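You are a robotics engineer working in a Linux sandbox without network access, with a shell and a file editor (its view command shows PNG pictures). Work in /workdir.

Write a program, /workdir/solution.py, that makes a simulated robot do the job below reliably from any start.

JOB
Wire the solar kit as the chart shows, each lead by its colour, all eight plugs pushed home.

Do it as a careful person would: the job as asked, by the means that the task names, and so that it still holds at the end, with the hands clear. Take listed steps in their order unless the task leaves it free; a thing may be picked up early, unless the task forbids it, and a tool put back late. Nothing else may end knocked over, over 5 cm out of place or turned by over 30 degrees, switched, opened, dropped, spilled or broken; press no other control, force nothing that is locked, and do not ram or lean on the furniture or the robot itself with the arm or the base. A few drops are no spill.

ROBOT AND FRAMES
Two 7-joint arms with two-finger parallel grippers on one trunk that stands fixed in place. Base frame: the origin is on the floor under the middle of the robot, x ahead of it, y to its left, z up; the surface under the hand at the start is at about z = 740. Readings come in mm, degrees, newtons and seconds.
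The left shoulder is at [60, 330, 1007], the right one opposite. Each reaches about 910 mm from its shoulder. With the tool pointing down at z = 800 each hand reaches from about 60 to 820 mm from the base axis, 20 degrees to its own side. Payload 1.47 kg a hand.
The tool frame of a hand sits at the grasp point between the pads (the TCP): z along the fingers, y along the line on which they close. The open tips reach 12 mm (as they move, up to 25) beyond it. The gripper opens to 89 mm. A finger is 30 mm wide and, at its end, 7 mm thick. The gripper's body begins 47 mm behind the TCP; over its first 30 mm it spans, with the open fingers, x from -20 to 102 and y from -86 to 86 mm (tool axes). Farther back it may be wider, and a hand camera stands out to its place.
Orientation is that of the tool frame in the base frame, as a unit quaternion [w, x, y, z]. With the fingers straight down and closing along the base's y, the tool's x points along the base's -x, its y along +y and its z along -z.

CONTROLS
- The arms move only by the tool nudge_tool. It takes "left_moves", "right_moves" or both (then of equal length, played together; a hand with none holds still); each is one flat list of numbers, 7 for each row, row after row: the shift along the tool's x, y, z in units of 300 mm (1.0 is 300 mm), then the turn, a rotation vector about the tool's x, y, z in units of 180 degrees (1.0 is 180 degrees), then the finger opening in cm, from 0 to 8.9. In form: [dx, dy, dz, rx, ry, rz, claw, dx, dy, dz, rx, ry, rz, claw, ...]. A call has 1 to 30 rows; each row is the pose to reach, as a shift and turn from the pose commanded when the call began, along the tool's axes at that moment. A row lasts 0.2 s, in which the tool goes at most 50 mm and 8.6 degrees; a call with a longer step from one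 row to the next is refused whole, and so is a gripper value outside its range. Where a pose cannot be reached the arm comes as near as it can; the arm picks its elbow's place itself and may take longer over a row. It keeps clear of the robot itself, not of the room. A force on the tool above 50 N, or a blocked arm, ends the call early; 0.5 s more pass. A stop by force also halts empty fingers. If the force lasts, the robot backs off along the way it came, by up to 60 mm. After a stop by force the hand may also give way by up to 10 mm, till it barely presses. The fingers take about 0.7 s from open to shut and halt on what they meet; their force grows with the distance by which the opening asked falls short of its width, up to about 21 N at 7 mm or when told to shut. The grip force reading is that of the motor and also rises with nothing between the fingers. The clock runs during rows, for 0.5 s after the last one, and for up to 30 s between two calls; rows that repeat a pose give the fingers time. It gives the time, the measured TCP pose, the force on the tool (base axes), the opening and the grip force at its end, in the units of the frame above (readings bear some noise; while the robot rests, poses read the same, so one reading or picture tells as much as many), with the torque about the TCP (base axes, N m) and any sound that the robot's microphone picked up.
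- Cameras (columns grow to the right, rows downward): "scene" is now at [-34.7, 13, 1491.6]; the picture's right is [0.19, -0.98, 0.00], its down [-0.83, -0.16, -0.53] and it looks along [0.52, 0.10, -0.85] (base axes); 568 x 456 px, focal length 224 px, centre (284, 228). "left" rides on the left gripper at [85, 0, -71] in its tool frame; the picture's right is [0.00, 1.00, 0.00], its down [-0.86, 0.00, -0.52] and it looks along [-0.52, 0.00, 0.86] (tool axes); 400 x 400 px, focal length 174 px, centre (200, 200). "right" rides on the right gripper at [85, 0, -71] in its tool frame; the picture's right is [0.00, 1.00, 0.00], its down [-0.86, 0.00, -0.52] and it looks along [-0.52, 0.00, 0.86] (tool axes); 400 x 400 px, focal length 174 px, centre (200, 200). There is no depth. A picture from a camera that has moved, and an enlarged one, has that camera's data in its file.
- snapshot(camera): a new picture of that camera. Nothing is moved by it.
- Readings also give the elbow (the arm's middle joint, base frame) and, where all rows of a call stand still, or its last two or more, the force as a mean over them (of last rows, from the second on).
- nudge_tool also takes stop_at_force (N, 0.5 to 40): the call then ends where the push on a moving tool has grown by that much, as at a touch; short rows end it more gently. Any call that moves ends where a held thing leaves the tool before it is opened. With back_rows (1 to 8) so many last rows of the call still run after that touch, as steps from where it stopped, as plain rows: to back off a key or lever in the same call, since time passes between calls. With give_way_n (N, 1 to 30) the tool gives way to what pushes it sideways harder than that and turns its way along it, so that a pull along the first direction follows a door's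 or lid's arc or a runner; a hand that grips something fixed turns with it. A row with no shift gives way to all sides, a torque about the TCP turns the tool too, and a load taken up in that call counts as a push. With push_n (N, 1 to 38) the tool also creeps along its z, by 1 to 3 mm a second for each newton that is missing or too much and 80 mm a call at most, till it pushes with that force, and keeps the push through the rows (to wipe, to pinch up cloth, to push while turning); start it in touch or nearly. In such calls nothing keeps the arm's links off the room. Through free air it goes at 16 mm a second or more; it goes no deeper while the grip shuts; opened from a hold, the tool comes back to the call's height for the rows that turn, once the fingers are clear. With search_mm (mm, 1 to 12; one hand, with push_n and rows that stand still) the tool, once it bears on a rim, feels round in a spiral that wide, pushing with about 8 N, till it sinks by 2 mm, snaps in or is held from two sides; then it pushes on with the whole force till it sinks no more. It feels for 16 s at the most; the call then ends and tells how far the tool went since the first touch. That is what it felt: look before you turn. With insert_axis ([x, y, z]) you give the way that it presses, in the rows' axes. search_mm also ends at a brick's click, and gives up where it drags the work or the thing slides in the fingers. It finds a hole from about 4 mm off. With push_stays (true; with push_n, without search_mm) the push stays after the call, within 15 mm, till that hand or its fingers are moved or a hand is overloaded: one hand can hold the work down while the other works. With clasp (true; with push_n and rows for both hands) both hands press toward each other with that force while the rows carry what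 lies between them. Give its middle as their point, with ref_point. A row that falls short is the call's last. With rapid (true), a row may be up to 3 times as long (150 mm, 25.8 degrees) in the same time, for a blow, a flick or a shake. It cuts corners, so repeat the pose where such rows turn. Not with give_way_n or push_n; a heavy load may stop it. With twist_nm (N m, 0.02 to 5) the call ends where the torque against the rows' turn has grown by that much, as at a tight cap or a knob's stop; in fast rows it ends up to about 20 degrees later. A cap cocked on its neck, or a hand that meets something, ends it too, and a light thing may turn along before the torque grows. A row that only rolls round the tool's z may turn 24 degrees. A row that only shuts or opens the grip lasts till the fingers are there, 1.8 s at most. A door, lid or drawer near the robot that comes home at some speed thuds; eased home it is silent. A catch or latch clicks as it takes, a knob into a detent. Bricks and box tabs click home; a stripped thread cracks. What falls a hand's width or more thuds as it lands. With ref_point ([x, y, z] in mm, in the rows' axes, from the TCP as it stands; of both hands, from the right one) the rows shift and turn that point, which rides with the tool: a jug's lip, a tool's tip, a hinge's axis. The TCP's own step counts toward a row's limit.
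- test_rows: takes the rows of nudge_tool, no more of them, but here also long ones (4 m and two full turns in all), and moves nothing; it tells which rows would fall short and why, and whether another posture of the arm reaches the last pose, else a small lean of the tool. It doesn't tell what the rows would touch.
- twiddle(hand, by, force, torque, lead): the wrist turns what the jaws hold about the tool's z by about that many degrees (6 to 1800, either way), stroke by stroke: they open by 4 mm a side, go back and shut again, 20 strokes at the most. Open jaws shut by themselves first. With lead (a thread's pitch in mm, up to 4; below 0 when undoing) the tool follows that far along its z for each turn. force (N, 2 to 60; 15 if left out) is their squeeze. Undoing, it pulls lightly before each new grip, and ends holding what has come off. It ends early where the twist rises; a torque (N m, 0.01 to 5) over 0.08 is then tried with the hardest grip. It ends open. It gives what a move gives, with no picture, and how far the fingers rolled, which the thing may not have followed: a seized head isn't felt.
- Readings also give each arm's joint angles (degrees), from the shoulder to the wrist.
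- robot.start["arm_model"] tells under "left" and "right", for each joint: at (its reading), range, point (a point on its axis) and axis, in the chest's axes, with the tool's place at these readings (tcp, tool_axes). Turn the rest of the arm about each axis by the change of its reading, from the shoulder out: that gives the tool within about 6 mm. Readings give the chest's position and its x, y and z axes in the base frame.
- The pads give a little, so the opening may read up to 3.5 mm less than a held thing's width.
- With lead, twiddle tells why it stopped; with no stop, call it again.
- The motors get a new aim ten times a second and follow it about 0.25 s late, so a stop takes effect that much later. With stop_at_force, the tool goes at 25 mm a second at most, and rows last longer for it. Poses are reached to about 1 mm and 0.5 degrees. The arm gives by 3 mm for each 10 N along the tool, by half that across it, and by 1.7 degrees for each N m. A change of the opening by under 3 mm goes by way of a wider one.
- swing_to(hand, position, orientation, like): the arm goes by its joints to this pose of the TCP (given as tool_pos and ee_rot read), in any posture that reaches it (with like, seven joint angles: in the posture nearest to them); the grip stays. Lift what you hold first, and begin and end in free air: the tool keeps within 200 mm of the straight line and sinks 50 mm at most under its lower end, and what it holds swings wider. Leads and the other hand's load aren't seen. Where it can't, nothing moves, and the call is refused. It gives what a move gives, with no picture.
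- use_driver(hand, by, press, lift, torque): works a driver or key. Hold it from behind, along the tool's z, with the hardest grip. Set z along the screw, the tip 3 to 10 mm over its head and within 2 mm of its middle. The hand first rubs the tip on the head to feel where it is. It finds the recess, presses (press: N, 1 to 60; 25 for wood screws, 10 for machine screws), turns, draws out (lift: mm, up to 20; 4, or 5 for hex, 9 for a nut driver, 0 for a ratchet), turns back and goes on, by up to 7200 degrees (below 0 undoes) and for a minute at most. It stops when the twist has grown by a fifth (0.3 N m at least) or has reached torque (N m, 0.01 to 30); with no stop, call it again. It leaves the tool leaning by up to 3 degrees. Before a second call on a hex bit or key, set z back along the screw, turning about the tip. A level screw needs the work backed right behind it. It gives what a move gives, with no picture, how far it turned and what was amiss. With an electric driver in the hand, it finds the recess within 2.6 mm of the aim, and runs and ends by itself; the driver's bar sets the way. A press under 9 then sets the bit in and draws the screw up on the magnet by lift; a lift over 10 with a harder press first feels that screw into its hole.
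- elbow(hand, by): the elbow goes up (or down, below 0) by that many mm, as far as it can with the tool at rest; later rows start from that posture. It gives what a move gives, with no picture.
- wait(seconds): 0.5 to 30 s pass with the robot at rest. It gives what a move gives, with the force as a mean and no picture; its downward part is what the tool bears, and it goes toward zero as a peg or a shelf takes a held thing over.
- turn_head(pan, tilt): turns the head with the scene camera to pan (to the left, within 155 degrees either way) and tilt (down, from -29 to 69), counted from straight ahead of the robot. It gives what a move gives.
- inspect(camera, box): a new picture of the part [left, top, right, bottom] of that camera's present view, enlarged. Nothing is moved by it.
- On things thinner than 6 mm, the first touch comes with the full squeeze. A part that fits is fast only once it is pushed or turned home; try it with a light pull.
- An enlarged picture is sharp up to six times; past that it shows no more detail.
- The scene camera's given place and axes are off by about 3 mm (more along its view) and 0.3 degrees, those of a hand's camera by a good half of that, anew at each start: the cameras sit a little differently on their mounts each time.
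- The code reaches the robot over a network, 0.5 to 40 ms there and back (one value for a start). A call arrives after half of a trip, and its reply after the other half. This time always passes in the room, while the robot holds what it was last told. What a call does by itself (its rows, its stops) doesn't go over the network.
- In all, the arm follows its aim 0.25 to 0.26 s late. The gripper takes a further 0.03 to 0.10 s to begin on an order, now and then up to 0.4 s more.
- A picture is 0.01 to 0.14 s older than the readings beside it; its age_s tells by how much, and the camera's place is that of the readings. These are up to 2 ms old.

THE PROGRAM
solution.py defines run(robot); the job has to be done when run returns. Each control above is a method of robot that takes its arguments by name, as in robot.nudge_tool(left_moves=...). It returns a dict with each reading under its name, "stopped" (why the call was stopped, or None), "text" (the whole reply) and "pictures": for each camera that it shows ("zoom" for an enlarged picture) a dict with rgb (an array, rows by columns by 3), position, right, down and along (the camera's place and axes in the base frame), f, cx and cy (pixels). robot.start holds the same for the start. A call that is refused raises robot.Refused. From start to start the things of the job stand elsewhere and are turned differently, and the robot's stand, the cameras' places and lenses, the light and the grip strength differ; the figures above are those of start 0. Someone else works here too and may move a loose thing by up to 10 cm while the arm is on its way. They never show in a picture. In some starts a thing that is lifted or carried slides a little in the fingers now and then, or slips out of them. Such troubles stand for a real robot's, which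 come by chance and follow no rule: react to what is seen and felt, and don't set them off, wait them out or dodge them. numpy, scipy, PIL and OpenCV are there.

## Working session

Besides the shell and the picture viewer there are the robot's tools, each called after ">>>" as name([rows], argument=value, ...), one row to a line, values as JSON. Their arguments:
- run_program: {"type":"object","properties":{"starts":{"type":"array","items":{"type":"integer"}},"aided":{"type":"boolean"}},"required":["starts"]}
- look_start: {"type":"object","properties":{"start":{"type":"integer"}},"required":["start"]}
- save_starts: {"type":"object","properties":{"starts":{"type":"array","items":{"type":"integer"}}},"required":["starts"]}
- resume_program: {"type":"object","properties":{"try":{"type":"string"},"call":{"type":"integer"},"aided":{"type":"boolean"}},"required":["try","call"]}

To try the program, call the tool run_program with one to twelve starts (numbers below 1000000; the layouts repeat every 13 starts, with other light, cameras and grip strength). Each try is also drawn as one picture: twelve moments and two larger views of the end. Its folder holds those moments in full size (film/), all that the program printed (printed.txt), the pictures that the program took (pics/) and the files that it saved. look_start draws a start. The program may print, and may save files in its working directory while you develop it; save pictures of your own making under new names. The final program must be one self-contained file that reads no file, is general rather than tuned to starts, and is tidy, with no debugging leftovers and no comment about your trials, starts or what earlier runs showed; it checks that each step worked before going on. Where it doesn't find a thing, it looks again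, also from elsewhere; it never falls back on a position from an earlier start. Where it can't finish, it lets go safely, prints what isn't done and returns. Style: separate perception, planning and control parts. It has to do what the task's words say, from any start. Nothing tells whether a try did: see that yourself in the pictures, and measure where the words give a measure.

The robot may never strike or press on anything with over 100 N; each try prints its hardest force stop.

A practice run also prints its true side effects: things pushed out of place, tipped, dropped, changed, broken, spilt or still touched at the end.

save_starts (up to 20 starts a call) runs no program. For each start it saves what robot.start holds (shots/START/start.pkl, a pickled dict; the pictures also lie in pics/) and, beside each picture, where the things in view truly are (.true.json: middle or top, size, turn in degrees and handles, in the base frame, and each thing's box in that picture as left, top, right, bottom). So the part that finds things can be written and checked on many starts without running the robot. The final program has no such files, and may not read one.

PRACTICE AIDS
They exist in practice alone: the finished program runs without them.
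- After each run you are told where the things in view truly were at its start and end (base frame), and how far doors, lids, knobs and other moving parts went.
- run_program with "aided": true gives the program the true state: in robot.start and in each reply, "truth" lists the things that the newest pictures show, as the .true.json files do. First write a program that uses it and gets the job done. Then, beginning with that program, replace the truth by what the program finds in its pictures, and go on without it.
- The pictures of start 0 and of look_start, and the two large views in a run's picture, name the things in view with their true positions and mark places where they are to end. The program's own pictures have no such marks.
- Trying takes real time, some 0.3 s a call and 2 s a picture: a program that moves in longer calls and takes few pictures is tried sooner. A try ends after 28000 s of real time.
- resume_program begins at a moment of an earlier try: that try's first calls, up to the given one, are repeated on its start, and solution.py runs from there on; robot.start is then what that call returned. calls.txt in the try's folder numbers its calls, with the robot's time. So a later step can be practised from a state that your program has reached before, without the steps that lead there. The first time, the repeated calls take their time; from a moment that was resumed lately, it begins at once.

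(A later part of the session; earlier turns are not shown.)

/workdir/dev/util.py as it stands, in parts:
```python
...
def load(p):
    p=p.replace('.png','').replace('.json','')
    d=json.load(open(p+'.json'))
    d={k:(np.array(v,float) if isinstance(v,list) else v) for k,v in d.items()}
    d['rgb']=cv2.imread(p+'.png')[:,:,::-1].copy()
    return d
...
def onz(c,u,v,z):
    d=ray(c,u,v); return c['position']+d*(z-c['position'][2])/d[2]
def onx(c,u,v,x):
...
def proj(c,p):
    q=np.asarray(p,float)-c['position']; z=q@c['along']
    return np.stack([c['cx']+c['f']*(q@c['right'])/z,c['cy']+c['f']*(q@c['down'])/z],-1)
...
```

View /workdir/v.png

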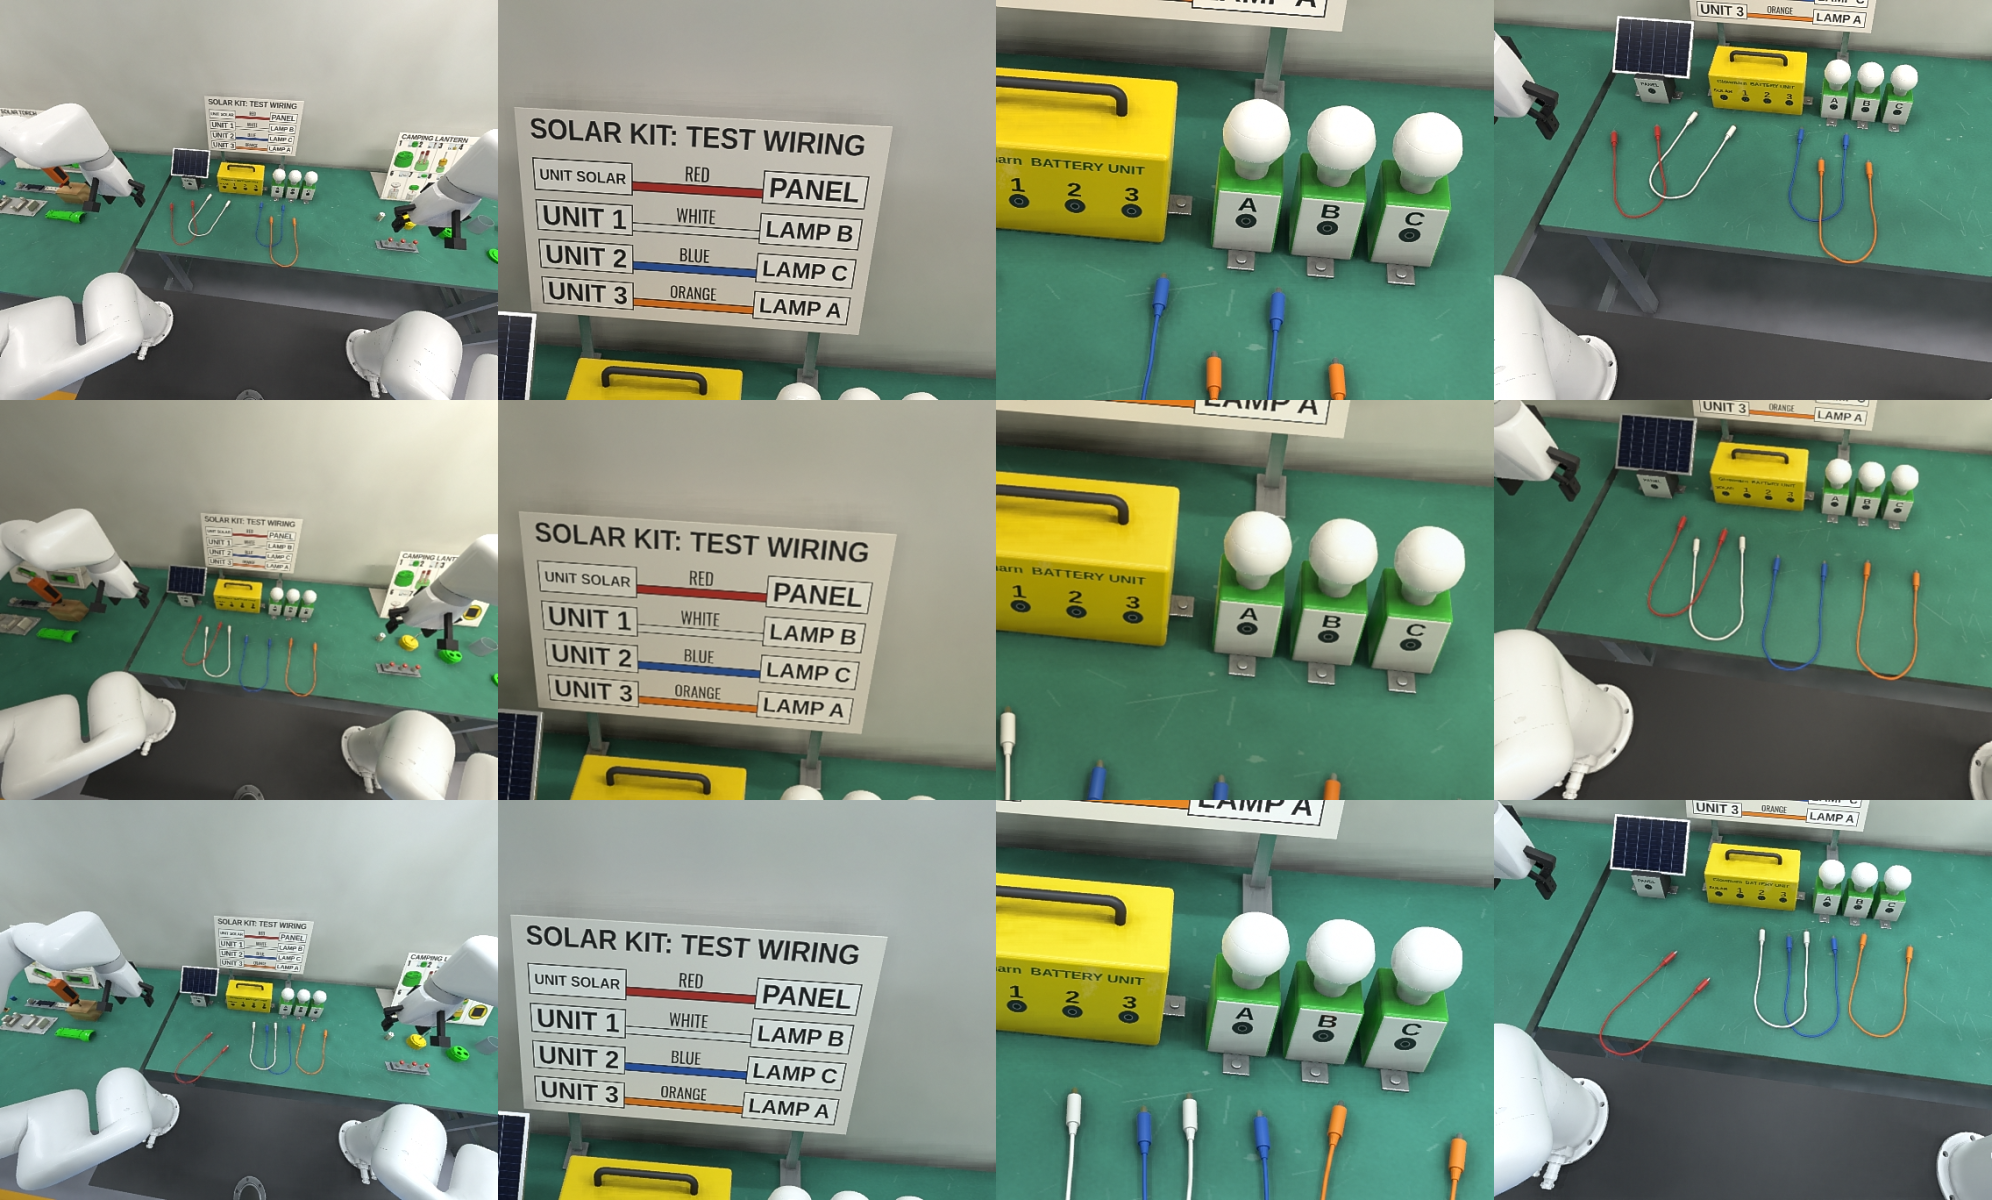

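```bash
cd /workdir/dev; python3 -c "
from util import *
np.set_printoptions(precision=0,suppress=True,linewidth=200)
for s in range(14,26):
    c=load(sorted(glob.glob(f'../runs/008_start{s}/pics/*.png'))[-1]);T=json.load(open(f'../runs/008_start{s}/truth.json'))
    im=c['rgb'].astype(float)
    out={}
    for t in T:
        if 'plug' in t['name']:
            u,v=(proj(c,t['centre'])-0.5).round().astype(int)
            w=im[v-4:v+5,u-5:u+6].reshape(-1,3)
            mat=np.median(im[v-25:v+25,u-25:u+25].reshape(-1,3),0)
            d=np.linalg.norm(w-mat,axis=1)
            out[t['name'][0]]=np.median(w[d>0.6*d.max()],0);out['m']=mat
    print(s,*[f'{k}{v}' for k,v in sorted(out.items())])
"
```

```text
14 b[ 69. 115. 199.] m[ 77. 137. 114.] o[235. 142.  56.] r[180.  64.  55.] w[255. 253. 239.]
15 b[ 70. 107. 176.] m[ 85. 149. 119.] o[251. 151.  67.] r[188.  74.  61.] w[255. 254. 234.]
16 b[ 39.  68. 114.] m[ 54. 103.  84.] o[169. 108.  51.] r[128.  44.  36.] w[172. 176. 166.]
17 b[ 40.  65. 108.] m[ 58. 103.  81.] o[173. 107.  44.] r[136.  52.  44.] w[178. 170. 154.]
18 b[ 53.  90. 142.] m[ 78. 138. 116.] o[217. 142.  68.] r[167.  61.  52.] w[219. 216. 204.]
19 b[ 57.  95. 150.] m[ 76. 135. 106.] o[224. 144.  60.] r[170.  66.  54.] w[227. 229. 206.]
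20 b[ 64. 109. 178.] m[ 86. 151. 127.] o[238. 158.  81.] r[177.  66.  54.] w[250. 247. 238.]
21 b[ 90. 125. 192.] m[ 76. 137. 110.] o[226. 140.  60.] r[181.  68.  57.] w[227. 227. 207.]
22 b[ 57.  96. 153.] m[ 84. 150. 119.] o[224. 150.  70.] r[172.  64.  54.] w[242. 239. 217.]
23 b[ 58.  95. 155.] m[ 84. 152. 120.] o[246. 164.  65.] r[192.  76.  63.] w[243. 239. 215.]
24 b[ 61. 113. 195.] m[ 82. 159. 141.] o[239. 168.  80.] r[184.  82.  75.] w[238. 248. 245.]
25 b[ 38.  66. 111.] m[ 73. 128. 102.] o[218. 128.  54.] r[165.  61.  53.] w[215. 208. 186.]
```

```bash
cd /workdir/dev; cat > p0_head.py <<'E'
"""Wire the solar kit as its chart shows.

The head camera finds the sockets and reads their labels and the chart. Then, until every socket
shows a seated plug of the right colour, the bench is surveyed and one plug is dealt with: a hand
measures it with its own camera, picks it up and pushes it in until it snaps. A plug that cannot
be gripped where it lies is first drawn into the open by its cable.

Lengths are in mm, angles in degrees, forces in N, and places in the robot's base frame.
"""
from dataclasses import dataclass, field

import cv2
import numpy as np
from scipy import ndimage
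from scipy.optimize import least_squares, linear_sum_assignment
from scipy.spatial.transform import Rotation

UP = np.array([0.0, 0.0, 1.0])
BENCH_Z = 740.0

# The parts. Places along a plug count from its middle toward its pin.
PLUG_RADIUS = 6.0
PLUG_TIP = 24.0
PLUG_FRONT = 15.5
PLUG_REAR = -14.0
PLUG_TAIL = -24.0
SLEEVE_RADII = (3.9, 2.9)
PIN_LENGTH = PLUG_TIP - PLUG_FRONT
CABLE_LENGTH = 400.0
SOCKET_RADIUS = 9.0

COLOURS = ("red", "white", "blue", "orange")
UNIT_LABELS = ("SOLAR", "1", "2", "3")
DEVICE_LABELS = ("PANEL", "A", "B", "C")


class Setback(Exception):
    """A step did not work out."""


def unit(vector):
    return vector / np.linalg.norm(vector, axis=-1, keepdims=True)


def heading(yaw):
    """The level direction with this yaw."""
    return np.array([np.cos(np.radians(yaw)), np.sin(np.radians(yaw)), 0.0])


def yaw_of(direction):
    return float(np.degrees(np.arctan2(direction[1], direction[0])))


def left_of(direction):
    return unit(np.cross(UP, direction))


def at_height(point, z):
    return np.array([point[0], point[1], z])


@dataclass
class Plug:
    colour: str
    centre: np.ndarray
    axis: np.ndarray

    def at(self, along):
        return self.centre + along * self.axis


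@dataclass(eq=False)
class Socket:
    """A socket at `position` for the head camera, and at `seen_by[side]` for a hand's camera."""
    label: str
    position: np.ndarray
    colour: str = ""
    seen_by: dict = field(default_factory=dict)
    snapped: bool = False


@dataclass
class Kit:
    """The row of devices: a point on the foot of its front, and the way plugs go in."""
    foot: np.ndarray
    inward: np.ndarray
    sockets: list = field(default_factory=list)

    @property
    def left(self):
        return left_of(self.inward)

    def distance(self, points):
        """How far points lie in front of the devices."""
        return (self.foot - points) @ self.inward

    def place(self, distance, left, height):
        return self.foot - distance * self.inward + left * self.left + height * UP


E
cat > p1_perception.py <<'E'
# ======================================================================================
# Perception
# ======================================================================================

# Colours of the leads and of what is none, as multiples of the bench mat's colour.
LEAD_TINTS = {"red": (2.3, 0.47, 0.5), "white": (2.95, 1.65, 1.9),
              "blue": (0.75, 0.72, 1.4), "orange": (2.95, 1.05, 0.57)}
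OTHER_TINTS = ((0.8, 0.47, 0.6), (0.4, 0.25, 0.3), (0.2, 0.14, 0.16), (2.8, 1.4, 0.25))
MAT, OTHER = len(COLOURS), len(COLOURS) + 1

# Colours of the chart's bars, as multiples of its paper's colour.
BAR_TINTS = {"red": (0.8, 0.2, 0.2), "white": (1.0, 1.0, 1.0),
             "blue": (0.2, 0.4, 0.8), "orange": (1.05, 0.6, 0.2)}

GLYPHS = {"1": ("..#..", "###..", "..#..", "..#..", "..#..", "..#..", "#####"),
          "2": (".###.", "#...#", "...##", "..##.", ".##..", "##...", "#####"),
          "3": (".###.", "#...#", "....#", "..##.", "....#", "#...#", ".###."),
          "A": ("..#..", "..#..", ".#.#.", ".#.#.", ".###.", "#...#", "#...#"),
          "B": ("####.", "#...#", "#...#", "####.", "#...#", "#...#", "####."),
          "C": (".###.", "#...#", "#....", "#....", "#....", "#...#", ".###.")}


def interpolate(image, pixels):
    """The image's values at an array (rows, columns, 2) of pixel places; 0 outside."""
    pixels = np.asarray(pixels, np.float32)
    return cv2.remap(image, pixels[..., 0], pixels[..., 1], cv2.INTER_LINEAR)


class View:
    """A picture with its camera."""

    def __init__(self, picture):
        self.rgb = np.asarray(picture["rgb"], np.float32)
        self.eye = np.asarray(picture["position"], float)
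        self.axes = np.array([picture["right"], picture["down"], picture["along"]], float)
        self.focal = float(picture["f"])
        self.middle = np.array([picture["cx"], picture["cy"]], float) - 0.5
        self.size = np.array(self.rgb.shape[1::-1])

    def project(self, points):
        local = (points - self.eye) @ self.axes.T
        return self.middle + self.focal * local[..., :2] / np.maximum(local[..., 2:], 1.0)

    def rays(self, pixels):
        slope = (np.asarray(pixels, float) - self.middle) / self.focal
        return unit(slope @ self.axes[:2] + self.axes[2])

    def hit(self, pixels, point, normal):
        """Where the rays of these pixels meet a plane."""
        rays = self.rays(pixels)
        return self.eye + rays * ((point - self.eye) @ normal / (rays @ normal))[..., None]

    def margin(self, points):
        """How many pixels inside the picture's border points lie."""
        pixels = self.project(points)
        return np.minimum(pixels, self.size - 1 - pixels).min(axis=-1)

    def pixels_per_mm(self, point):
        return self.focal / ((point - self.eye) @ self.axes[2])


class Sheet:
    """A rectangle in space, drawn straight-on from one or more views."""

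    def __init__(self, views, corner, across, down, size, step):
        self.corner, self.step = corner, step
        self.axes = np.array([across, down])
        columns, rows = np.meshgrid(np.arange(size[0] / step), np.arange(size[1] / step))
        self.points = self.world(np.dstack([columns, rows]))
        self.rgb = np.zeros(self.points.shape, np.float32)
        best = np.zeros(columns.shape)
        for view in views:
            margin = view.margin(self.points)
            better = margin > best
            self.rgb[better] = interpolate(view.rgb, view.project(self.points))[better]
            best = np.maximum(best, margin)

    def world(self, cells):
        return self.corner + self.step * np.asarray(cells, float) @ self.axes

    def cells(self, points):
        return (points - self.corner) @ self.axes.T / self.step

    def look_up(self, layer, points):
        """The values that a layer of this sheet has at an array of points."""
        cells = np.moveaxis(self.cells(points), -1, 0)
        return ndimage.map_coordinates(layer, cells[::-1], order=0)


# ---- The kit and its chart -----------------------------------------------------------

def yellow_mask(rgb):
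    red, green, blue = np.moveaxis(rgb, -1, 0)
    return (red > 0.9 * green) & (green > 0.75 * red) & (blue < 0.5 * green) & (green > 50)


def find_kit(view):
    """The kit's front, from the lower edge of the yellow battery unit; None if it isn't seen."""
    count, blobs, stats, middles = cv2.connectedComponentsWithStats(
        yellow_mask(view.rgb).astype(np.uint8))
    for blob in sorted(range(1, count), key=lambda k: -stats[k, cv2.CC_STAT_AREA]):
        middle = view.hit(middles[blob], (BENCH_Z + 70) * UP, UP)
        side = np.sqrt(stats[blob, cv2.CC_STAT_AREA]) / view.pixels_per_mm(middle)
        if not (250 < np.hypot(*middle[:2]) < 1000 and 110 < side < 260):
            continue
        mask = blobs == blob
        columns = np.flatnonzero(mask.any(axis=0))
        rows = len(mask) - 0.5 - mask[::-1, columns].argmax(axis=0)
        edge = view.hit(np.column_stack([columns, rows]), BENCH_Z * UP, UP)
        kept = edge
        for tolerance in (12, 6, 3):
            line = cv2.fitLine(kept[:, :2].astype(np.float32), cv2.DIST_L1, 0, 0.01, 0.01).ravel()
            inward = np.array([line[1], -line[0], 0.0])
            kept = edge[np.abs((edge[:, :2] - line[2:]) @ inward[:2]) < tolerance]
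            if len(kept) < len(edge) / 2:
                break
        else:
            foot = kept.mean(axis=0)
            return Kit(foot, inward * np.sign(inward @ foot))
    return None


def disc_contrast(sheet):
    """How much darker than its surround, on every side, a socket's disc at each cell is."""
    grey = sheet.rgb.max(axis=2)
    reach = int(1.6 * SOCKET_RADIUS / sheet.step)
    down, across = np.mgrid[-reach:reach + 1, -reach:reach + 1] * sheet.step / SOCKET_RADIUS
    radius, angle = np.hypot(across, down), np.degrees(np.arctan2(across, down))

    def mean(zone):
        return cv2.filter2D(grey, -1, (zone / zone.sum()).astype(np.float32))

    contrasts = []
    for side in (-108, -36, 36, 108):
        sector = np.abs(angle - side) < 36
        disc = mean(sector & (radius > 0.55) & (radius < 0.95))
        surround = mean(sector & (radius > 1.05) & (radius < 1.45))
        contrasts.append((surround - disc) / (surround + disc + 20))
    return np.min(contrasts, axis=0)


def find_sockets(views, kit):
    """The eight labelled sockets in the kit's front; empty if they aren't all seen."""
    sheet = Sheet(views, kit.place(0, 500, 120), -kit.left, -UP, (1000, 120), 0.5)
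    contrast = disc_contrast(sheet)
    on_unit, on_devices = [], []
    for _ in range(len(UNIT_LABELS + DEVICE_LABELS)):
        row, column = np.unravel_index(contrast.argmax(), contrast.shape)
        if contrast[row, column] < 0.15:
            return []
        cv2.circle(contrast, (int(column), int(row)), int(25 / sheet.step), 0, -1)
        position = sheet.world((column, row))
        centres = [disc_centre(view, position, kit.inward) for view in views]
        position = next((centre for centre in centres if centre is not None), position)
        label = Sheet(views, position + 24 * kit.left + 32 * UP, -kit.left, -UP, (48, 22), 0.25)
        group = on_unit if yellow_mask(label.rgb).mean() > 0.3 else on_devices
        group.append((position, last_word(label.rgb, 0.25 * len(label.rgb))))
    sockets = []
    for group, labels in ((on_unit, UNIT_LABELS), (on_devices, DEVICE_LABELS)):
        names = name_words([word for _, word in group], labels)
        if not names:
            return []
        sockets += [Socket(name, position) for name, (position, _) in zip(names, group)]
    return sorted(sockets, key=lambda socket: -socket.position @ kit.left)


def last_word(rgb, least_height):
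    """The ink of the last word in a line of dark print, cut out tightly; None if there is none."""
    grey = rgb[..., :2].mean(axis=2)
    paper = np.percentile(grey, 75)
    ink = np.clip((paper - grey) / max(paper - np.percentile(grey, 2), 1.0), 0, 1)
    marks, _ = ndimage.label(ink > 0.5)
    letters = [(rows, columns) for rows, columns in ndimage.find_objects(marks)
               if rows.stop - rows.start >= least_height and rows.start > 0
               and columns.start > 0 and columns.stop < ink.shape[1]]
    if not letters:
        return None
    letters.sort(key=lambda letter: -letter[1].stop)
    rows, columns = letters[0]
    first = columns.start
    for _, letter in letters[1:]:
        if first - letter.stop > 0.33 * (rows.stop - rows.start):
            break
        first = min(first, letter.start)
    return ink[rows, first:columns.stop]


def likeness(word, label):
    """How well a word's ink matches a label: by shape for one letter, by length for a word."""
    is_long = word.shape[1] > 1.7 * word.shape[0]
    if label not in GLYPHS or is_long:
        return float(is_long and label not in GLYPHS)
    glyph = np.array([[mark == "#" for mark in row] for row in GLYPHS[label]], float)
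    small = cv2.resize(word, glyph.shape[::-1], interpolation=cv2.INTER_AREA)
    return float(np.corrcoef(small.ravel(), glyph.ravel())[0, 1])


def name_words(words, labels):
    """Gives each word one of the labels; empty if they can't be read."""
    if len(words) != len(labels) or any(word is None for word in words):
        return []
    scores = np.nan_to_num([[likeness(word, label) for label in labels] for word in words])
    rows, columns = linear_sum_assignment(scores, maximize=True)
    return [labels[k] for k in columns] if scores[rows, columns].min() > 0.3 else []


def chart_boxes(rgb, darkness):
    """The insides of the chart's framed fields, as (left, top, width, height)."""
    grey = rgb.min(axis=2)
    paper = cv2.blur(cv2.morphologyEx(grey, cv2.MORPH_CLOSE, np.ones((21, 21))), (9, 9))
    _, _, stats, _ = cv2.connectedComponentsWithStats(
        (grey > darkness * paper).astype(np.uint8), connectivity=4)
    return [(x, y, w, h) for x, y, w, h, area in stats[1:]
            if 0.1 < w / rgb.shape[1] < 0.3 and 1.8 < w / h < 4.5 and area > 0.5 * w * h]


def read_chart(view, kit):
    """The colour that the chart asks for at each label; empty if it can't be read."""
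    sheet = Sheet([view], kit.place(-180, 260, 460), -kit.left, -UP, (680, 400), 0.7)
    for darkness in (0.8, 0.88, 0.7):
        boxes = sorted(chart_boxes(sheet.rgb, darkness))
        if len(boxes) == 2 * len(COLOURS):
            break
    else:
        return {}
    sides = [sorted(side, key=lambda box: box[1]) for side in (boxes[:4], boxes[4:])]
    misfits = []
    for (x, y, w, h), (end_x, end_y, _, end_h) in zip(*sides):
        paper = np.percentile(sheet.rgb[y:y + h, x:x + w], 75, axis=(0, 1))
        bar = np.linspace((x + w + 10, y + h / 2), (end_x - 10, end_y + end_h / 2), 40)
        tint = np.median(interpolate(sheet.rgb, bar[None])[0], axis=0) / paper
        misfits.append([np.linalg.norm(tint - BAR_TINTS[colour]) for colour in COLOURS])
    colours = [COLOURS[k] for k in linear_sum_assignment(misfits)[1]]
    wiring = {}
    for side, labels in zip(sides, (UNIT_LABELS, DEVICE_LABELS)):
        words = [last_word(sheet.rgb[y + 2:y + h - 2, x + 2:x + w - 2], 0.25 * h)
                 for x, y, w, h in side]
        wiring.update(zip(name_words(words, labels), colours))
    return wiring if len(wiring) == 2 * len(COLOURS) else {}


# ---- Outlines fitted to edges --------------------------------------------------------

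def edges_near(image, pixels, normals, reach):
    """For each pixel the offset along its normal of the strongest edge, and that edge's strength."""
    offsets = np.arange(-np.ceil(reach) - 1.5, np.ceil(reach) + 2, 0.5)
    profiles = interpolate(image, pixels[:, None] + offsets[:, None] * normals[:, None])
    slopes = ndimage.gaussian_filter1d(np.atleast_3d(profiles), 1.6, axis=1, order=1)
    slopes = 2 * np.linalg.norm(slopes, axis=2)
    peak = 2 + slopes[:, 2:-2].argmax(axis=1)
    before, best, after = (slopes[np.arange(len(peak)), peak + k] for k in (-1, 0, 1))
    shift = 0.5 * (before - after) / np.minimum(before - 2 * best + after, -1e-6)
    return offsets[peak] + 0.5 * np.clip(shift, -1, 1), best


def fit_outline(outline, spread, pictures, reaches, least_edge):
    """Fits the parameters of an outline to the edges in some (view, image) pairs.

    outline(parameters, view) gives points on it and points just outside it. The parameters start
    at zero and are expected within `spread`; edges are sought within each of `reaches` (mm) in
    turn. Returns the parameters and, for each picture, which points lie on an edge.
    """
    def misses(parameters, targets):
        return [((view.project(outline(parameters, view)[0]) - found) * normals).sum(axis=1) / scale
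                for view, found, normals, scale, _ in targets]

    def residuals(parameters, targets):
        weighted = [miss * target[-1] for miss, target in zip(misses(parameters, targets), targets)]
        return np.concatenate(weighted + [0.3 * parameters / spread])

    spread = np.asarray(spread, float)
    parameters = np.zeros(len(spread))
    for reach in reaches:
        targets = []
        for view, image in pictures:
            points, outside = outline(parameters, view)
            pixels, scale = view.project(points), view.pixels_per_mm(points.mean(axis=0))
            normals = unit(view.project(outside) - pixels)
            offsets, strengths = edges_near(image, pixels, normals, reach * scale)
            usable = (strengths > least_edge) & (view.margin(points) > reach * scale + 3)
            targets.append((view, pixels + offsets[:, None] * normals, normals, scale, usable))
        parameters = least_squares(residuals, parameters, loss="cauchy", f_scale=reach / 5,
                                   args=(targets,), max_nfev=20).x
    on_edge = [target[-1] & (np.abs(miss) < max(0.4, 0.6 / target[3]))
               for miss, target in zip(misses(parameters, targets), targets)]
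    return parameters, on_edge


def disc_centre(view, guess, inward):
    """The centre of an empty socket near the guess, in the guess's plane; None if unclear."""
    plane = np.array([left_of(inward), UP])
    angles = np.radians(np.arange(0, 360, 10))
    rim = SOCKET_RADIUS * np.column_stack([np.cos(angles), np.sin(angles)]) @ plane

    def outline(parameters, _):
        centre = guess + parameters[:2] @ plane
        points = centre + rim * (1 + parameters[2])
        return points, points + 0.01 * rim

    if view.margin(guess + 1.5 * rim).min() < 0:
        return None
    parameters, (on_edge,) = fit_outline(outline, (3, 3, 0.1), [(view, view.rgb)], (1.5, 1.0), 4)
    return guess + parameters[:2] @ plane if on_edge.mean() > 0.6 else None


def triangulate_socket(views, guess, inward):
    """A socket's place from two or more views; None if they don't agree on one."""
    rays = []
    for view in views:
        sheet = Sheet([view], guess + 32 * (left_of(inward) + UP), -left_of(inward), -UP,
                      (64, 64), 0.5)
        contrast = disc_contrast(sheet) * (np.linalg.norm(sheet.points - guess, axis=2) < 18)
        if contrast.max() > 0.15:
            centre = disc_centre(view, sheet.points.reshape(-1, 3)[contrast.argmax()], inward)
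            if centre is not None:
                rays.append((view.eye, unit(centre - view.eye)))
    if len(rays) < 2:
        return None
    across = [np.eye(3) - np.outer(ray, ray) for _, ray in rays]
    point = np.linalg.solve(sum(across), sum(m @ eye for m, (eye, _) in zip(across, rays)))
    miss = max(np.linalg.norm(m @ (point - eye)) for m, (eye, _) in zip(across, rays))
    return point if miss < 1.2 and np.linalg.norm(point - guess) < 25 else None


# Which of a plug's outline points belong to its front rim, its flanks and its rear.
RIM, FLANKS, REAR = slice(0, 15), slice(15, 31), slice(31, 49)


def plug_outline(plug, view):
    """Points on the outline of a plug seen from behind, and points just outside it."""
    side = unit(np.cross(plug.axis, view.eye - plug.centre))
    top = np.cross(side, plug.axis)

    def arc(along, degrees):
        angles = np.radians(degrees)[:, None]
        spokes = np.cos(angles) * top + np.sin(angles) * side
        return plug.at(along) + PLUG_RADIUS * spokes, np.cos(angles) * -top + np.sin(angles) * side

    def lines(start, end, radii, count):
        spine = np.linspace(plug.at(start), plug.at(end), count)
        width = np.linspace(*radii, count)[:, None]
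        return [(spine + sign * width * side, np.tile(sign * side, (count, 1))) for sign in (1, -1)]

    parts = [arc(PLUG_FRONT - 0.4, np.linspace(-63, 63, 15))]
    parts += lines(PLUG_REAR + 2, PLUG_FRONT - 2, (PLUG_RADIUS, PLUG_RADIUS), 8)
    parts += [arc(PLUG_REAR + 0.4, sign * np.linspace(105, 141, 5)) for sign in (1, -1)]
    parts += lines(PLUG_REAR - 6, PLUG_TAIL + 0.5, (3.3, SLEEVE_RADII[1]), 4)
    points, outward = (np.vstack(part) for part in zip(*parts))
    # Seen from behind, a rim is an ellipse: its normals lie nearer to the plug's axis.
    sight = unit(plug.centre - view.eye)
    ahead = unit(plug.axis - (plug.axis @ sight) * sight)
    squash = max(abs(plug.axis @ sight), 0.2)
    outward = np.outer(outward @ side, side) - np.outer(outward @ top, ahead) / squash
    return points, points + 0.01 * outward


def shifted(plug, ahead=0.0, left=0.0, up=0.0, yaw=0.0, pitch=0.0):
    """The plug moved along its own directions and turned about its middle."""
    side = left_of(plug.axis)
    axis = unit(plug.axis + np.radians(yaw) * side + np.radians(pitch) * UP)
    return Plug(plug.colour, plug.at(ahead) + left * side + up * UP, axis)


def fit_plug(plug, pictures, freedoms, reaches, least_edge=3):
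    """Fits a plug, free in the named ways of `shifted`, each within the given spread.

    Returns the fitted plug and the least share of its front rim, flanks and rear found on edges.
    """
    def moved(parameters):
        return shifted(plug, **dict(zip(freedoms, parameters)))

    parameters, on_edge = fit_outline(lambda p, view: plug_outline(moved(p), view),
                                      list(freedoms.values()), pictures, reaches, least_edge)
    shares = [min(found[part].mean() for found in on_edge) for part in (RIM, FLANKS, REAR)]
    return moved(parameters), shares


def mat_colour(rgb):
    red, green, blue = np.moveaxis(rgb, -1, 0)
    mat = rgb[(green > 1.3 * red) & (green > 1.03 * blue) & (green < 1.7 * blue) & (green > 35)]
    if len(mat) < 100:
        raise Setback("the bench isn't in the picture")
    return np.median(mat, axis=0)


def lead_signal(view, colour):
    """An image that is zero on the mat, lit or shaded, and bright on a lead of this colour."""
    red, green, blue = np.moveaxis(view.rgb / mat_colour(view.rgb), -1, 0)
    return 100 * (blue - green if colour == "blue" else 0.5 * (red - green))


def measure_lying_plug(guess, views):
    """The exact pose of a plug on the bench; two views also give its height and pitch."""
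    freedoms = {"ahead": 5, "left": 5, "yaw": 10}
    if len(views) > 1:
        freedoms.update(up=5, pitch=2)
    pictures = [(view, lead_signal(view, guess.colour)) for view in views]
    plug, (rim, flanks, _) = fit_plug(guess, pictures, freedoms, (3.0, 2.0, 1.0, 1.0), 2)
    return plug if rim > 0.45 and flanks > 0.45 else None


# ---- The bench -----------------------------------------------------------------------

def classify(rgb):
    """Each pixel's class: an index into COLOURS, MAT or OTHER."""
    def features(tints):
        red, green, blue = np.moveaxis(np.log(np.asarray(tints, np.float32) + 0.05), -1, 0)
        return np.stack([red - green, blue - green, 0.25 * (red + green + blue)], axis=-1)

    samples = [(MAT, np.full(3, light)) for light in (0.4, 0.6, 0.8, 1.0, 1.3)]
    samples += [(OTHER, tint) for tint in OTHER_TINTS]
    for index, colour in enumerate(COLOURS):
        tint = np.array(LEAD_TINTS[colour])
        samples += [(index, light * tint) for light in (0.6, 0.8, 1.0, 1.25)]
        samples.append((index, 0.7 * tint + 0.2))
    classes, tints = zip(*samples)
    known = features(tints)
    nearness = features(rgb / mat_colour(rgb)) @ known.T - 0.5 * (known ** 2).sum(axis=1)
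    return np.array(classes, np.uint8)[nearness.argmax(axis=-1)]


def zone(ahead, left, step=2.0):
    """A grid of (ahead, left) offsets that fills a rectangle."""
    spans = [np.linspace(low, high, int((high - low) / step) + 1) for low, high in (ahead, left)]
    return np.dstack(np.meshgrid(*spans)).reshape(-1, 2)


class Bench(Sheet):
    """The bench seen from above, with the class of each square millimetre."""

    def __init__(self, views, corner, inward, size):
        super().__init__(views, at_height(corner, BENCH_Z + PLUG_RADIUS - 1),
                         -left_of(inward), -inward, size, 1.0)
        self.classes = classify(self.rgb)

    def layer(self, colour):
        return (self.classes == COLOURS.index(colour)).astype(np.float32)

    def cover(self, layer, centres, yaws, offsets):
        """The mean of a layer over a zone laid at each centre with each yaw."""
        ahead = np.array([heading(yaw) for yaw in yaws])
        turned = offsets[:, :1, None] * ahead + offsets[:, 1:, None] * left_of(ahead)
        return self.look_up(layer, centres[:, None, None] + turned).mean(axis=1)

    def plugs(self, colour, ignored=()):
        """The plugs of a colour that lie on the bench, the clearest first."""
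        own = self.layer(colour)
        thick = cv2.blur(own, (9, 9)) > 0.55
        thick[1::2], thick[:, 1::2] = False, False
        centres = self.points[thick]
        for point in ignored:
            centres = centres[np.linalg.norm((centres - point)[:, :2], axis=1) > 22]
        if not len(centres):
            return []
        yaws = np.arange(-180, 180, 7.5)
        beside = zone((-14, 20), (9, 12), 3)
        body = self.cover(own, centres, yaws, zone((-14, 16), (-4.5, 4.5), 3))
        scores = (body - self.cover(own, centres, yaws, np.vstack([beside, beside * (1, -1)]))
                  + 0.3 * self.cover(own, centres, yaws, zone((-28, -19), (-1, 1)))
                  - 0.3 * self.cover(own, centres, yaws, zone((23, 31), (-3, 3))))
        scores[body < 0.6] = 0
        plugs = []
        while scores.max() > 0.7 and len(plugs) < 2:
            index, turn = np.unravel_index(scores.argmax(), scores.shape)
            centre = at_height(centres[index], BENCH_Z + PLUG_RADIUS)
            plugs.append(Plug(colour, centre, heading(yaws[turn])))
            along, aside = ((centres - centre) @ axis for axis in (plugs[-1].axis,
                                                                   left_of(plugs[-1].axis)))
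            scores[(np.abs(along) < 26) & (np.abs(aside) < 10)] = 0
        return plugs

    def follow_cable(self, plug, length, stride=5.0):
        """Points along a plug's cable, a stride apart, as far as it can be followed."""
        own = cv2.GaussianBlur(self.layer(plug.colour), (0, 0), 1.0)
        turns = np.arange(-36, 37, 4.0)
        path, yaw, unseen = [plug.at(PLUG_TAIL)], yaw_of(-plug.axis), 0
        while len(path) * stride <= length and unseen < 4:
            seen = self.cover(own, path[-1][None], yaw + turns, zone((3, 13), (0, 0)))[0]
            best = (seen - 0.003 * np.abs(turns)).argmax()
            unseen = 0 if seen[best] > 0.25 else unseen + 1
            yaw += 0 if unseen else turns[best]
            path.append(path[-1] + stride * heading(yaw))
        return np.array(path[:len(path) - unseen])
E
cat > mod.py <<'E'
import glob as _g,os as _o
_d=_o.path.dirname(_o.path.abspath(__file__))
for _f in sorted(_g.glob(_d+'/p[0-9]_*.py')): exec(compile(open(_f).read(),_f,'exec'))
from util import load,sheet,glob,json
np.set_printoptions(precision=1,suppress=True,linewidth=200)
def V(p): return View(load(p))
PAL=np.array([(255,0,0),(255,255,255),(0,80,255),(255,160,0),(0,70,40),(60,60,60)],np.uint8)
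E
cat > t1.py <<'E'
from mod import *
import time
ims=[]
for s in range(14,26):
    fs=sorted(glob.glob(f'../runs/008_start{s}/pics/*.png'))[3:]
    full,chart,a,b,bench=[V(f) for f in fs]
    t=time.time()
    k0=find_kit(full);kit=find_kit(a)
    kit.sockets=find_sockets([a,b],kit)
    w=read_chart(chart,kit)
    t1=time.time()
    B=Bench([bench],kit.place(0,470,0),kit.inward,(1000,440))
    P=[p for c in COLOURS for p in B.plugs(c)]
    t2=time.time()
    T=[t for t in json.load(open(f'../runs/008_start{s}/truth.json')) if 'plug' in t['name']]
    err=[]
    for p in P:
        tt=min([x for x in T if x['name'].startswith(p.colour)],key=lambda x:np.linalg.norm(x['centre']-p.centre))
        err.append((*(p.centre-tt['centre'])[:2],yaw_of(p.axis)-tt['yaw']-90))
    err=np.array(err)
    print(s,k0.foot,kit.foot,'%.1f %.1f'%(yaw_of(k0.inward),yaw_of(kit.inward)),''.join(x.label[0] for x in kit.sockets),np.array([x.position[2] for x in kit.sockets]).mean().round(1),np.diff([x.position[1] for x in kit.sockets]).round(),''.join(k[0]+v[0] for k,v in w.items()),len(P),err.mean(0),np.abs(err-err.mean(0)).max(0),'%.1f %.1f'%(t1-t,t2-t1))
    im=PAL[B.classes].copy()
    for p in P:
        c=B.cells(B.follow_cable(p,200)).round().astype(np.int32);cv2.polylines(im,[c],False,(255,0,255),1)
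        cv2.line(im,tuple(B.cells(p.centre).astype(int)),tuple(B.cells(p.at(40)).astype(int)),(0,255,255),1)
    ims.append(im)
sheet(ims[:6],'../v.png',2)
E
python3 t1.py
```

```text
14 [643.3 133.1 740. ] [643.2 131.7 740. ] -0.0 0.1 PS123ABC 778.5 [-170.  -50.  -50.  -50. -100.  -70.  -70.] Sr1b2w3oPrBbCwAo 8 [ 2.8 -2.8  1. ] [2.1 1.6 4. ] 0.5 1.1
15 [539.6  80.2 740. ] [539.4  82.2 740. ] -0.2 -0.0 PS123ABC 778.4 [-171.  -50.  -50.  -50. -101.  -71.  -71.] Sr1b2w3oPrBbCwAo 8 [-1.1 -3.3 -2. ] [2.5 1.5 1. ] 0.4 1.5
16 [535.7  90.2 740. ] [535.2  88.  740. ] -0.4 0.1 PS123ABC 778.3 [-171.  -50.  -50.  -50. -100.  -70.  -70.] Sr1b2w3oPrBbCwAo 8 [-5.1  3.1  0.2] [3.2 1.7 1.3] 0.4 1.4
17 [540.8  86.1 740. ] [541.4  85.1 740. ] -0.1 -0.1 PS123ABC 777.8 [-171.  -50.  -50.  -50. -100.  -70.  -70.] Sr1b2w3oPrBbCwAo 8 [-0.1  1.1 -0.7] [3.3 1.2 3.7] 0.4 1.3
18 [539.5  82.8 740. ] [540.2  83.5 740. ] 0.1 0.0 PS123ABC 778.6 [-171.  -50.  -50.  -50. -100.  -70.  -70.] Sr1b2w3oPrBbCwAo 8 [-0.5 -0.3  0.4] [2.2 0.8 2.4] 0.4 1.5
19 [535.  133.1 740. ] [535.3 132.5 740. ] -0.2 -0.2 PS123ABC 778.9 [-171.  -50.  -50.  -50. -101.  -71.  -71.] Sr1b2w3oPrBbCwAo 8 [-4.6 -1.9 -0.6] [2.3 1.7 3.6] 0.4 1.7
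20 [638.3  84.8 740. ] [638.1  85.8 740. ] 0.2 -0.1 PS123ABC 778.6 [-170.  -50.  -50.  -50. -100.  -70.  -70.] Sr1b2w3oPrBbCwAo 8 [-1.8  1.4 -0.2] [2.8 1.6 3.2] 0.4 1.1
21 [548.3  90.5 740. ] [547.6  91.1 740. ] -0.1 -0.2 PS123ABC 778.0 [-171.  -50.  -50.  -50. -101.  -70.  -70.] Sb1r2w3oPbBrCwAo 8 [ 6.7  6.5 -0.2] [2.3 1.2 2.2] 0.4 1.4
22 [546.5  85.8 740. ] [546.4  84.5 740. ] -0.3 -0.1 PS123ABC 778.2 [-171.  -51.  -50.  -50. -101.  -71.  -71.] Sb1r2w3oPbBrCwAo 8 [ 4.9 -0.  -1.9] [3.6 1.7 3.9] 0.4 1.3
23 [537.   84.8 740. ] [536.8  83.6 740. ] 0.3 0.3 PS123ABC 778.3 [-170.  -50.  -50.  -50. -100.  -70.  -70.] Sr1w2b3oPrBwCbAo 8 [-3.4 -1.   0.2] [2.1 1.3 2.7] 0.4 1.4
24 [543.1  79.8 740. ] [541.5  81.3 740. ] -0.1 0.0 PS123ABC 777.8 [-170.  -50.  -50.  -50. -100.  -70.  -70.] Sw1r2b3oPwBrCbAo 8 [ 0.7 -2.4  0.7] [3.1 1.2 3.7] 0.4 1.3
25 [539.2  80.3 740. ] [539.1  82.  740. ] 0.2 0.3 PS123ABC 778.1 [-169.  -50.  -50.  -50. -100.  -70.  -70.] Sr1w2b3oPrBwCbAo 8 [-0.4 -3.  -1. ] [2.7 1.5 2. ] 0.4 1.5
```

```bash
cd /workdir; ls; ls dev runs; cat dev/p0_head.py
```

```text
dev
pics
runs
shots
solution.py
start0
v.png
v0.png
v1.png
v2.png
dev:
lib.py
mod.py
p0_head.py
p1_perception.py
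t1.py
util.py

runs:
002_start0
003_start0
004_start0
005_start0
006_start0
007_start0
008_start14
008_start15
008_start16
008_start17
008_start18
008_start19
008_start20
008_start21
008_start22
008_start23
008_start24
008_start25
"""Wire the solar kit as its chart shows.

The head camera finds the sockets and reads their labels and the chart. Then, until every socket
shows a seated plug of the right colour, the bench is surveyed and one plug is dealt with: a hand
measures it with its own camera, picks it up and pushes it in until it snaps. A plug that cannot
be gripped where it lies is first drawn into the open by its cable.

Lengths are in mm, angles in degrees, forces in N, and places in the robot's base frame.
"""
from dataclasses import dataclass, field

import cv2
import numpy as np
from scipy import ndimage
from scipy.optimize import least_squares, linear_sum_assignment
from scipy.spatial.transform import Rotation

UP = np.array([0.0, 0.0, 1.0])
BENCH_Z = 740.0

# The parts. Places along a plug count from its middle toward its pin.
PLUG_RADIUS = 6.0
PLUG_TIP = 24.0
PLUG_FRONT = 15.5
PLUG_REAR = -14.0
PLUG_TAIL = -24.0
SLEEVE_RADII = (3.9, 2.9)
PIN_LENGTH = PLUG_TIP - PLUG_FRONT
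CABLE_LENGTH = 400.0
SOCKET_RADIUS = 9.0

COLOURS = ("red", "white", "blue", "orange")
UNIT_LABELS = ("SOLAR", "1", "2", "3")
DEVICE_LABELS = ("PANEL", "A", "B", "C")


class Setback(Exception):
    """A step did not work out."""


def unit(vector):
    return vector / np.linalg.norm(vector, axis=-1, keepdims=True)


def heading(yaw):
    """The level direction with this yaw."""
    return np.array([np.cos(np.radians(yaw)), np.sin(np.radians(yaw)), 0.0])


def yaw_of(direction):
    return float(np.degrees(np.arctan2(direction[1], direction[0])))


def left_of(direction):
    return unit(np.cross(UP, direction))


def at_height(point, z):
    return np.array([point[0], point[1], z])


@dataclass
class Plug:
    colour: str
    centre: np.ndarray
    axis: np.ndarray

    def at(self, along):
        return self.centre + along * self.axis


@dataclass(eq=False)
class Socket:
    """A socket at `position` for the head camera, and at `seen_by[side]` for a hand's camera."""
    label: str
    position: np.ndarray
    colour: str = ""
    seen_by: dict = field(default_factory=dict)
    snapped: bool = False


@dataclass
class Kit:
    """The row of devices: a point on the foot of its front, and the way plugs go in."""
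    foot: np.ndarray
    inward: np.ndarray
    sockets: list = field(default_factory=list)

    @property
    def left(self):
        return left_of(self.inward)

    def distance(self, points):
        """How far points lie in front of the devices."""
        return (self.foot - points) @ self.inward

    def place(self, distance, left, height):
        return self.foot - distance * self.inward + left * self.left + height * UP
```

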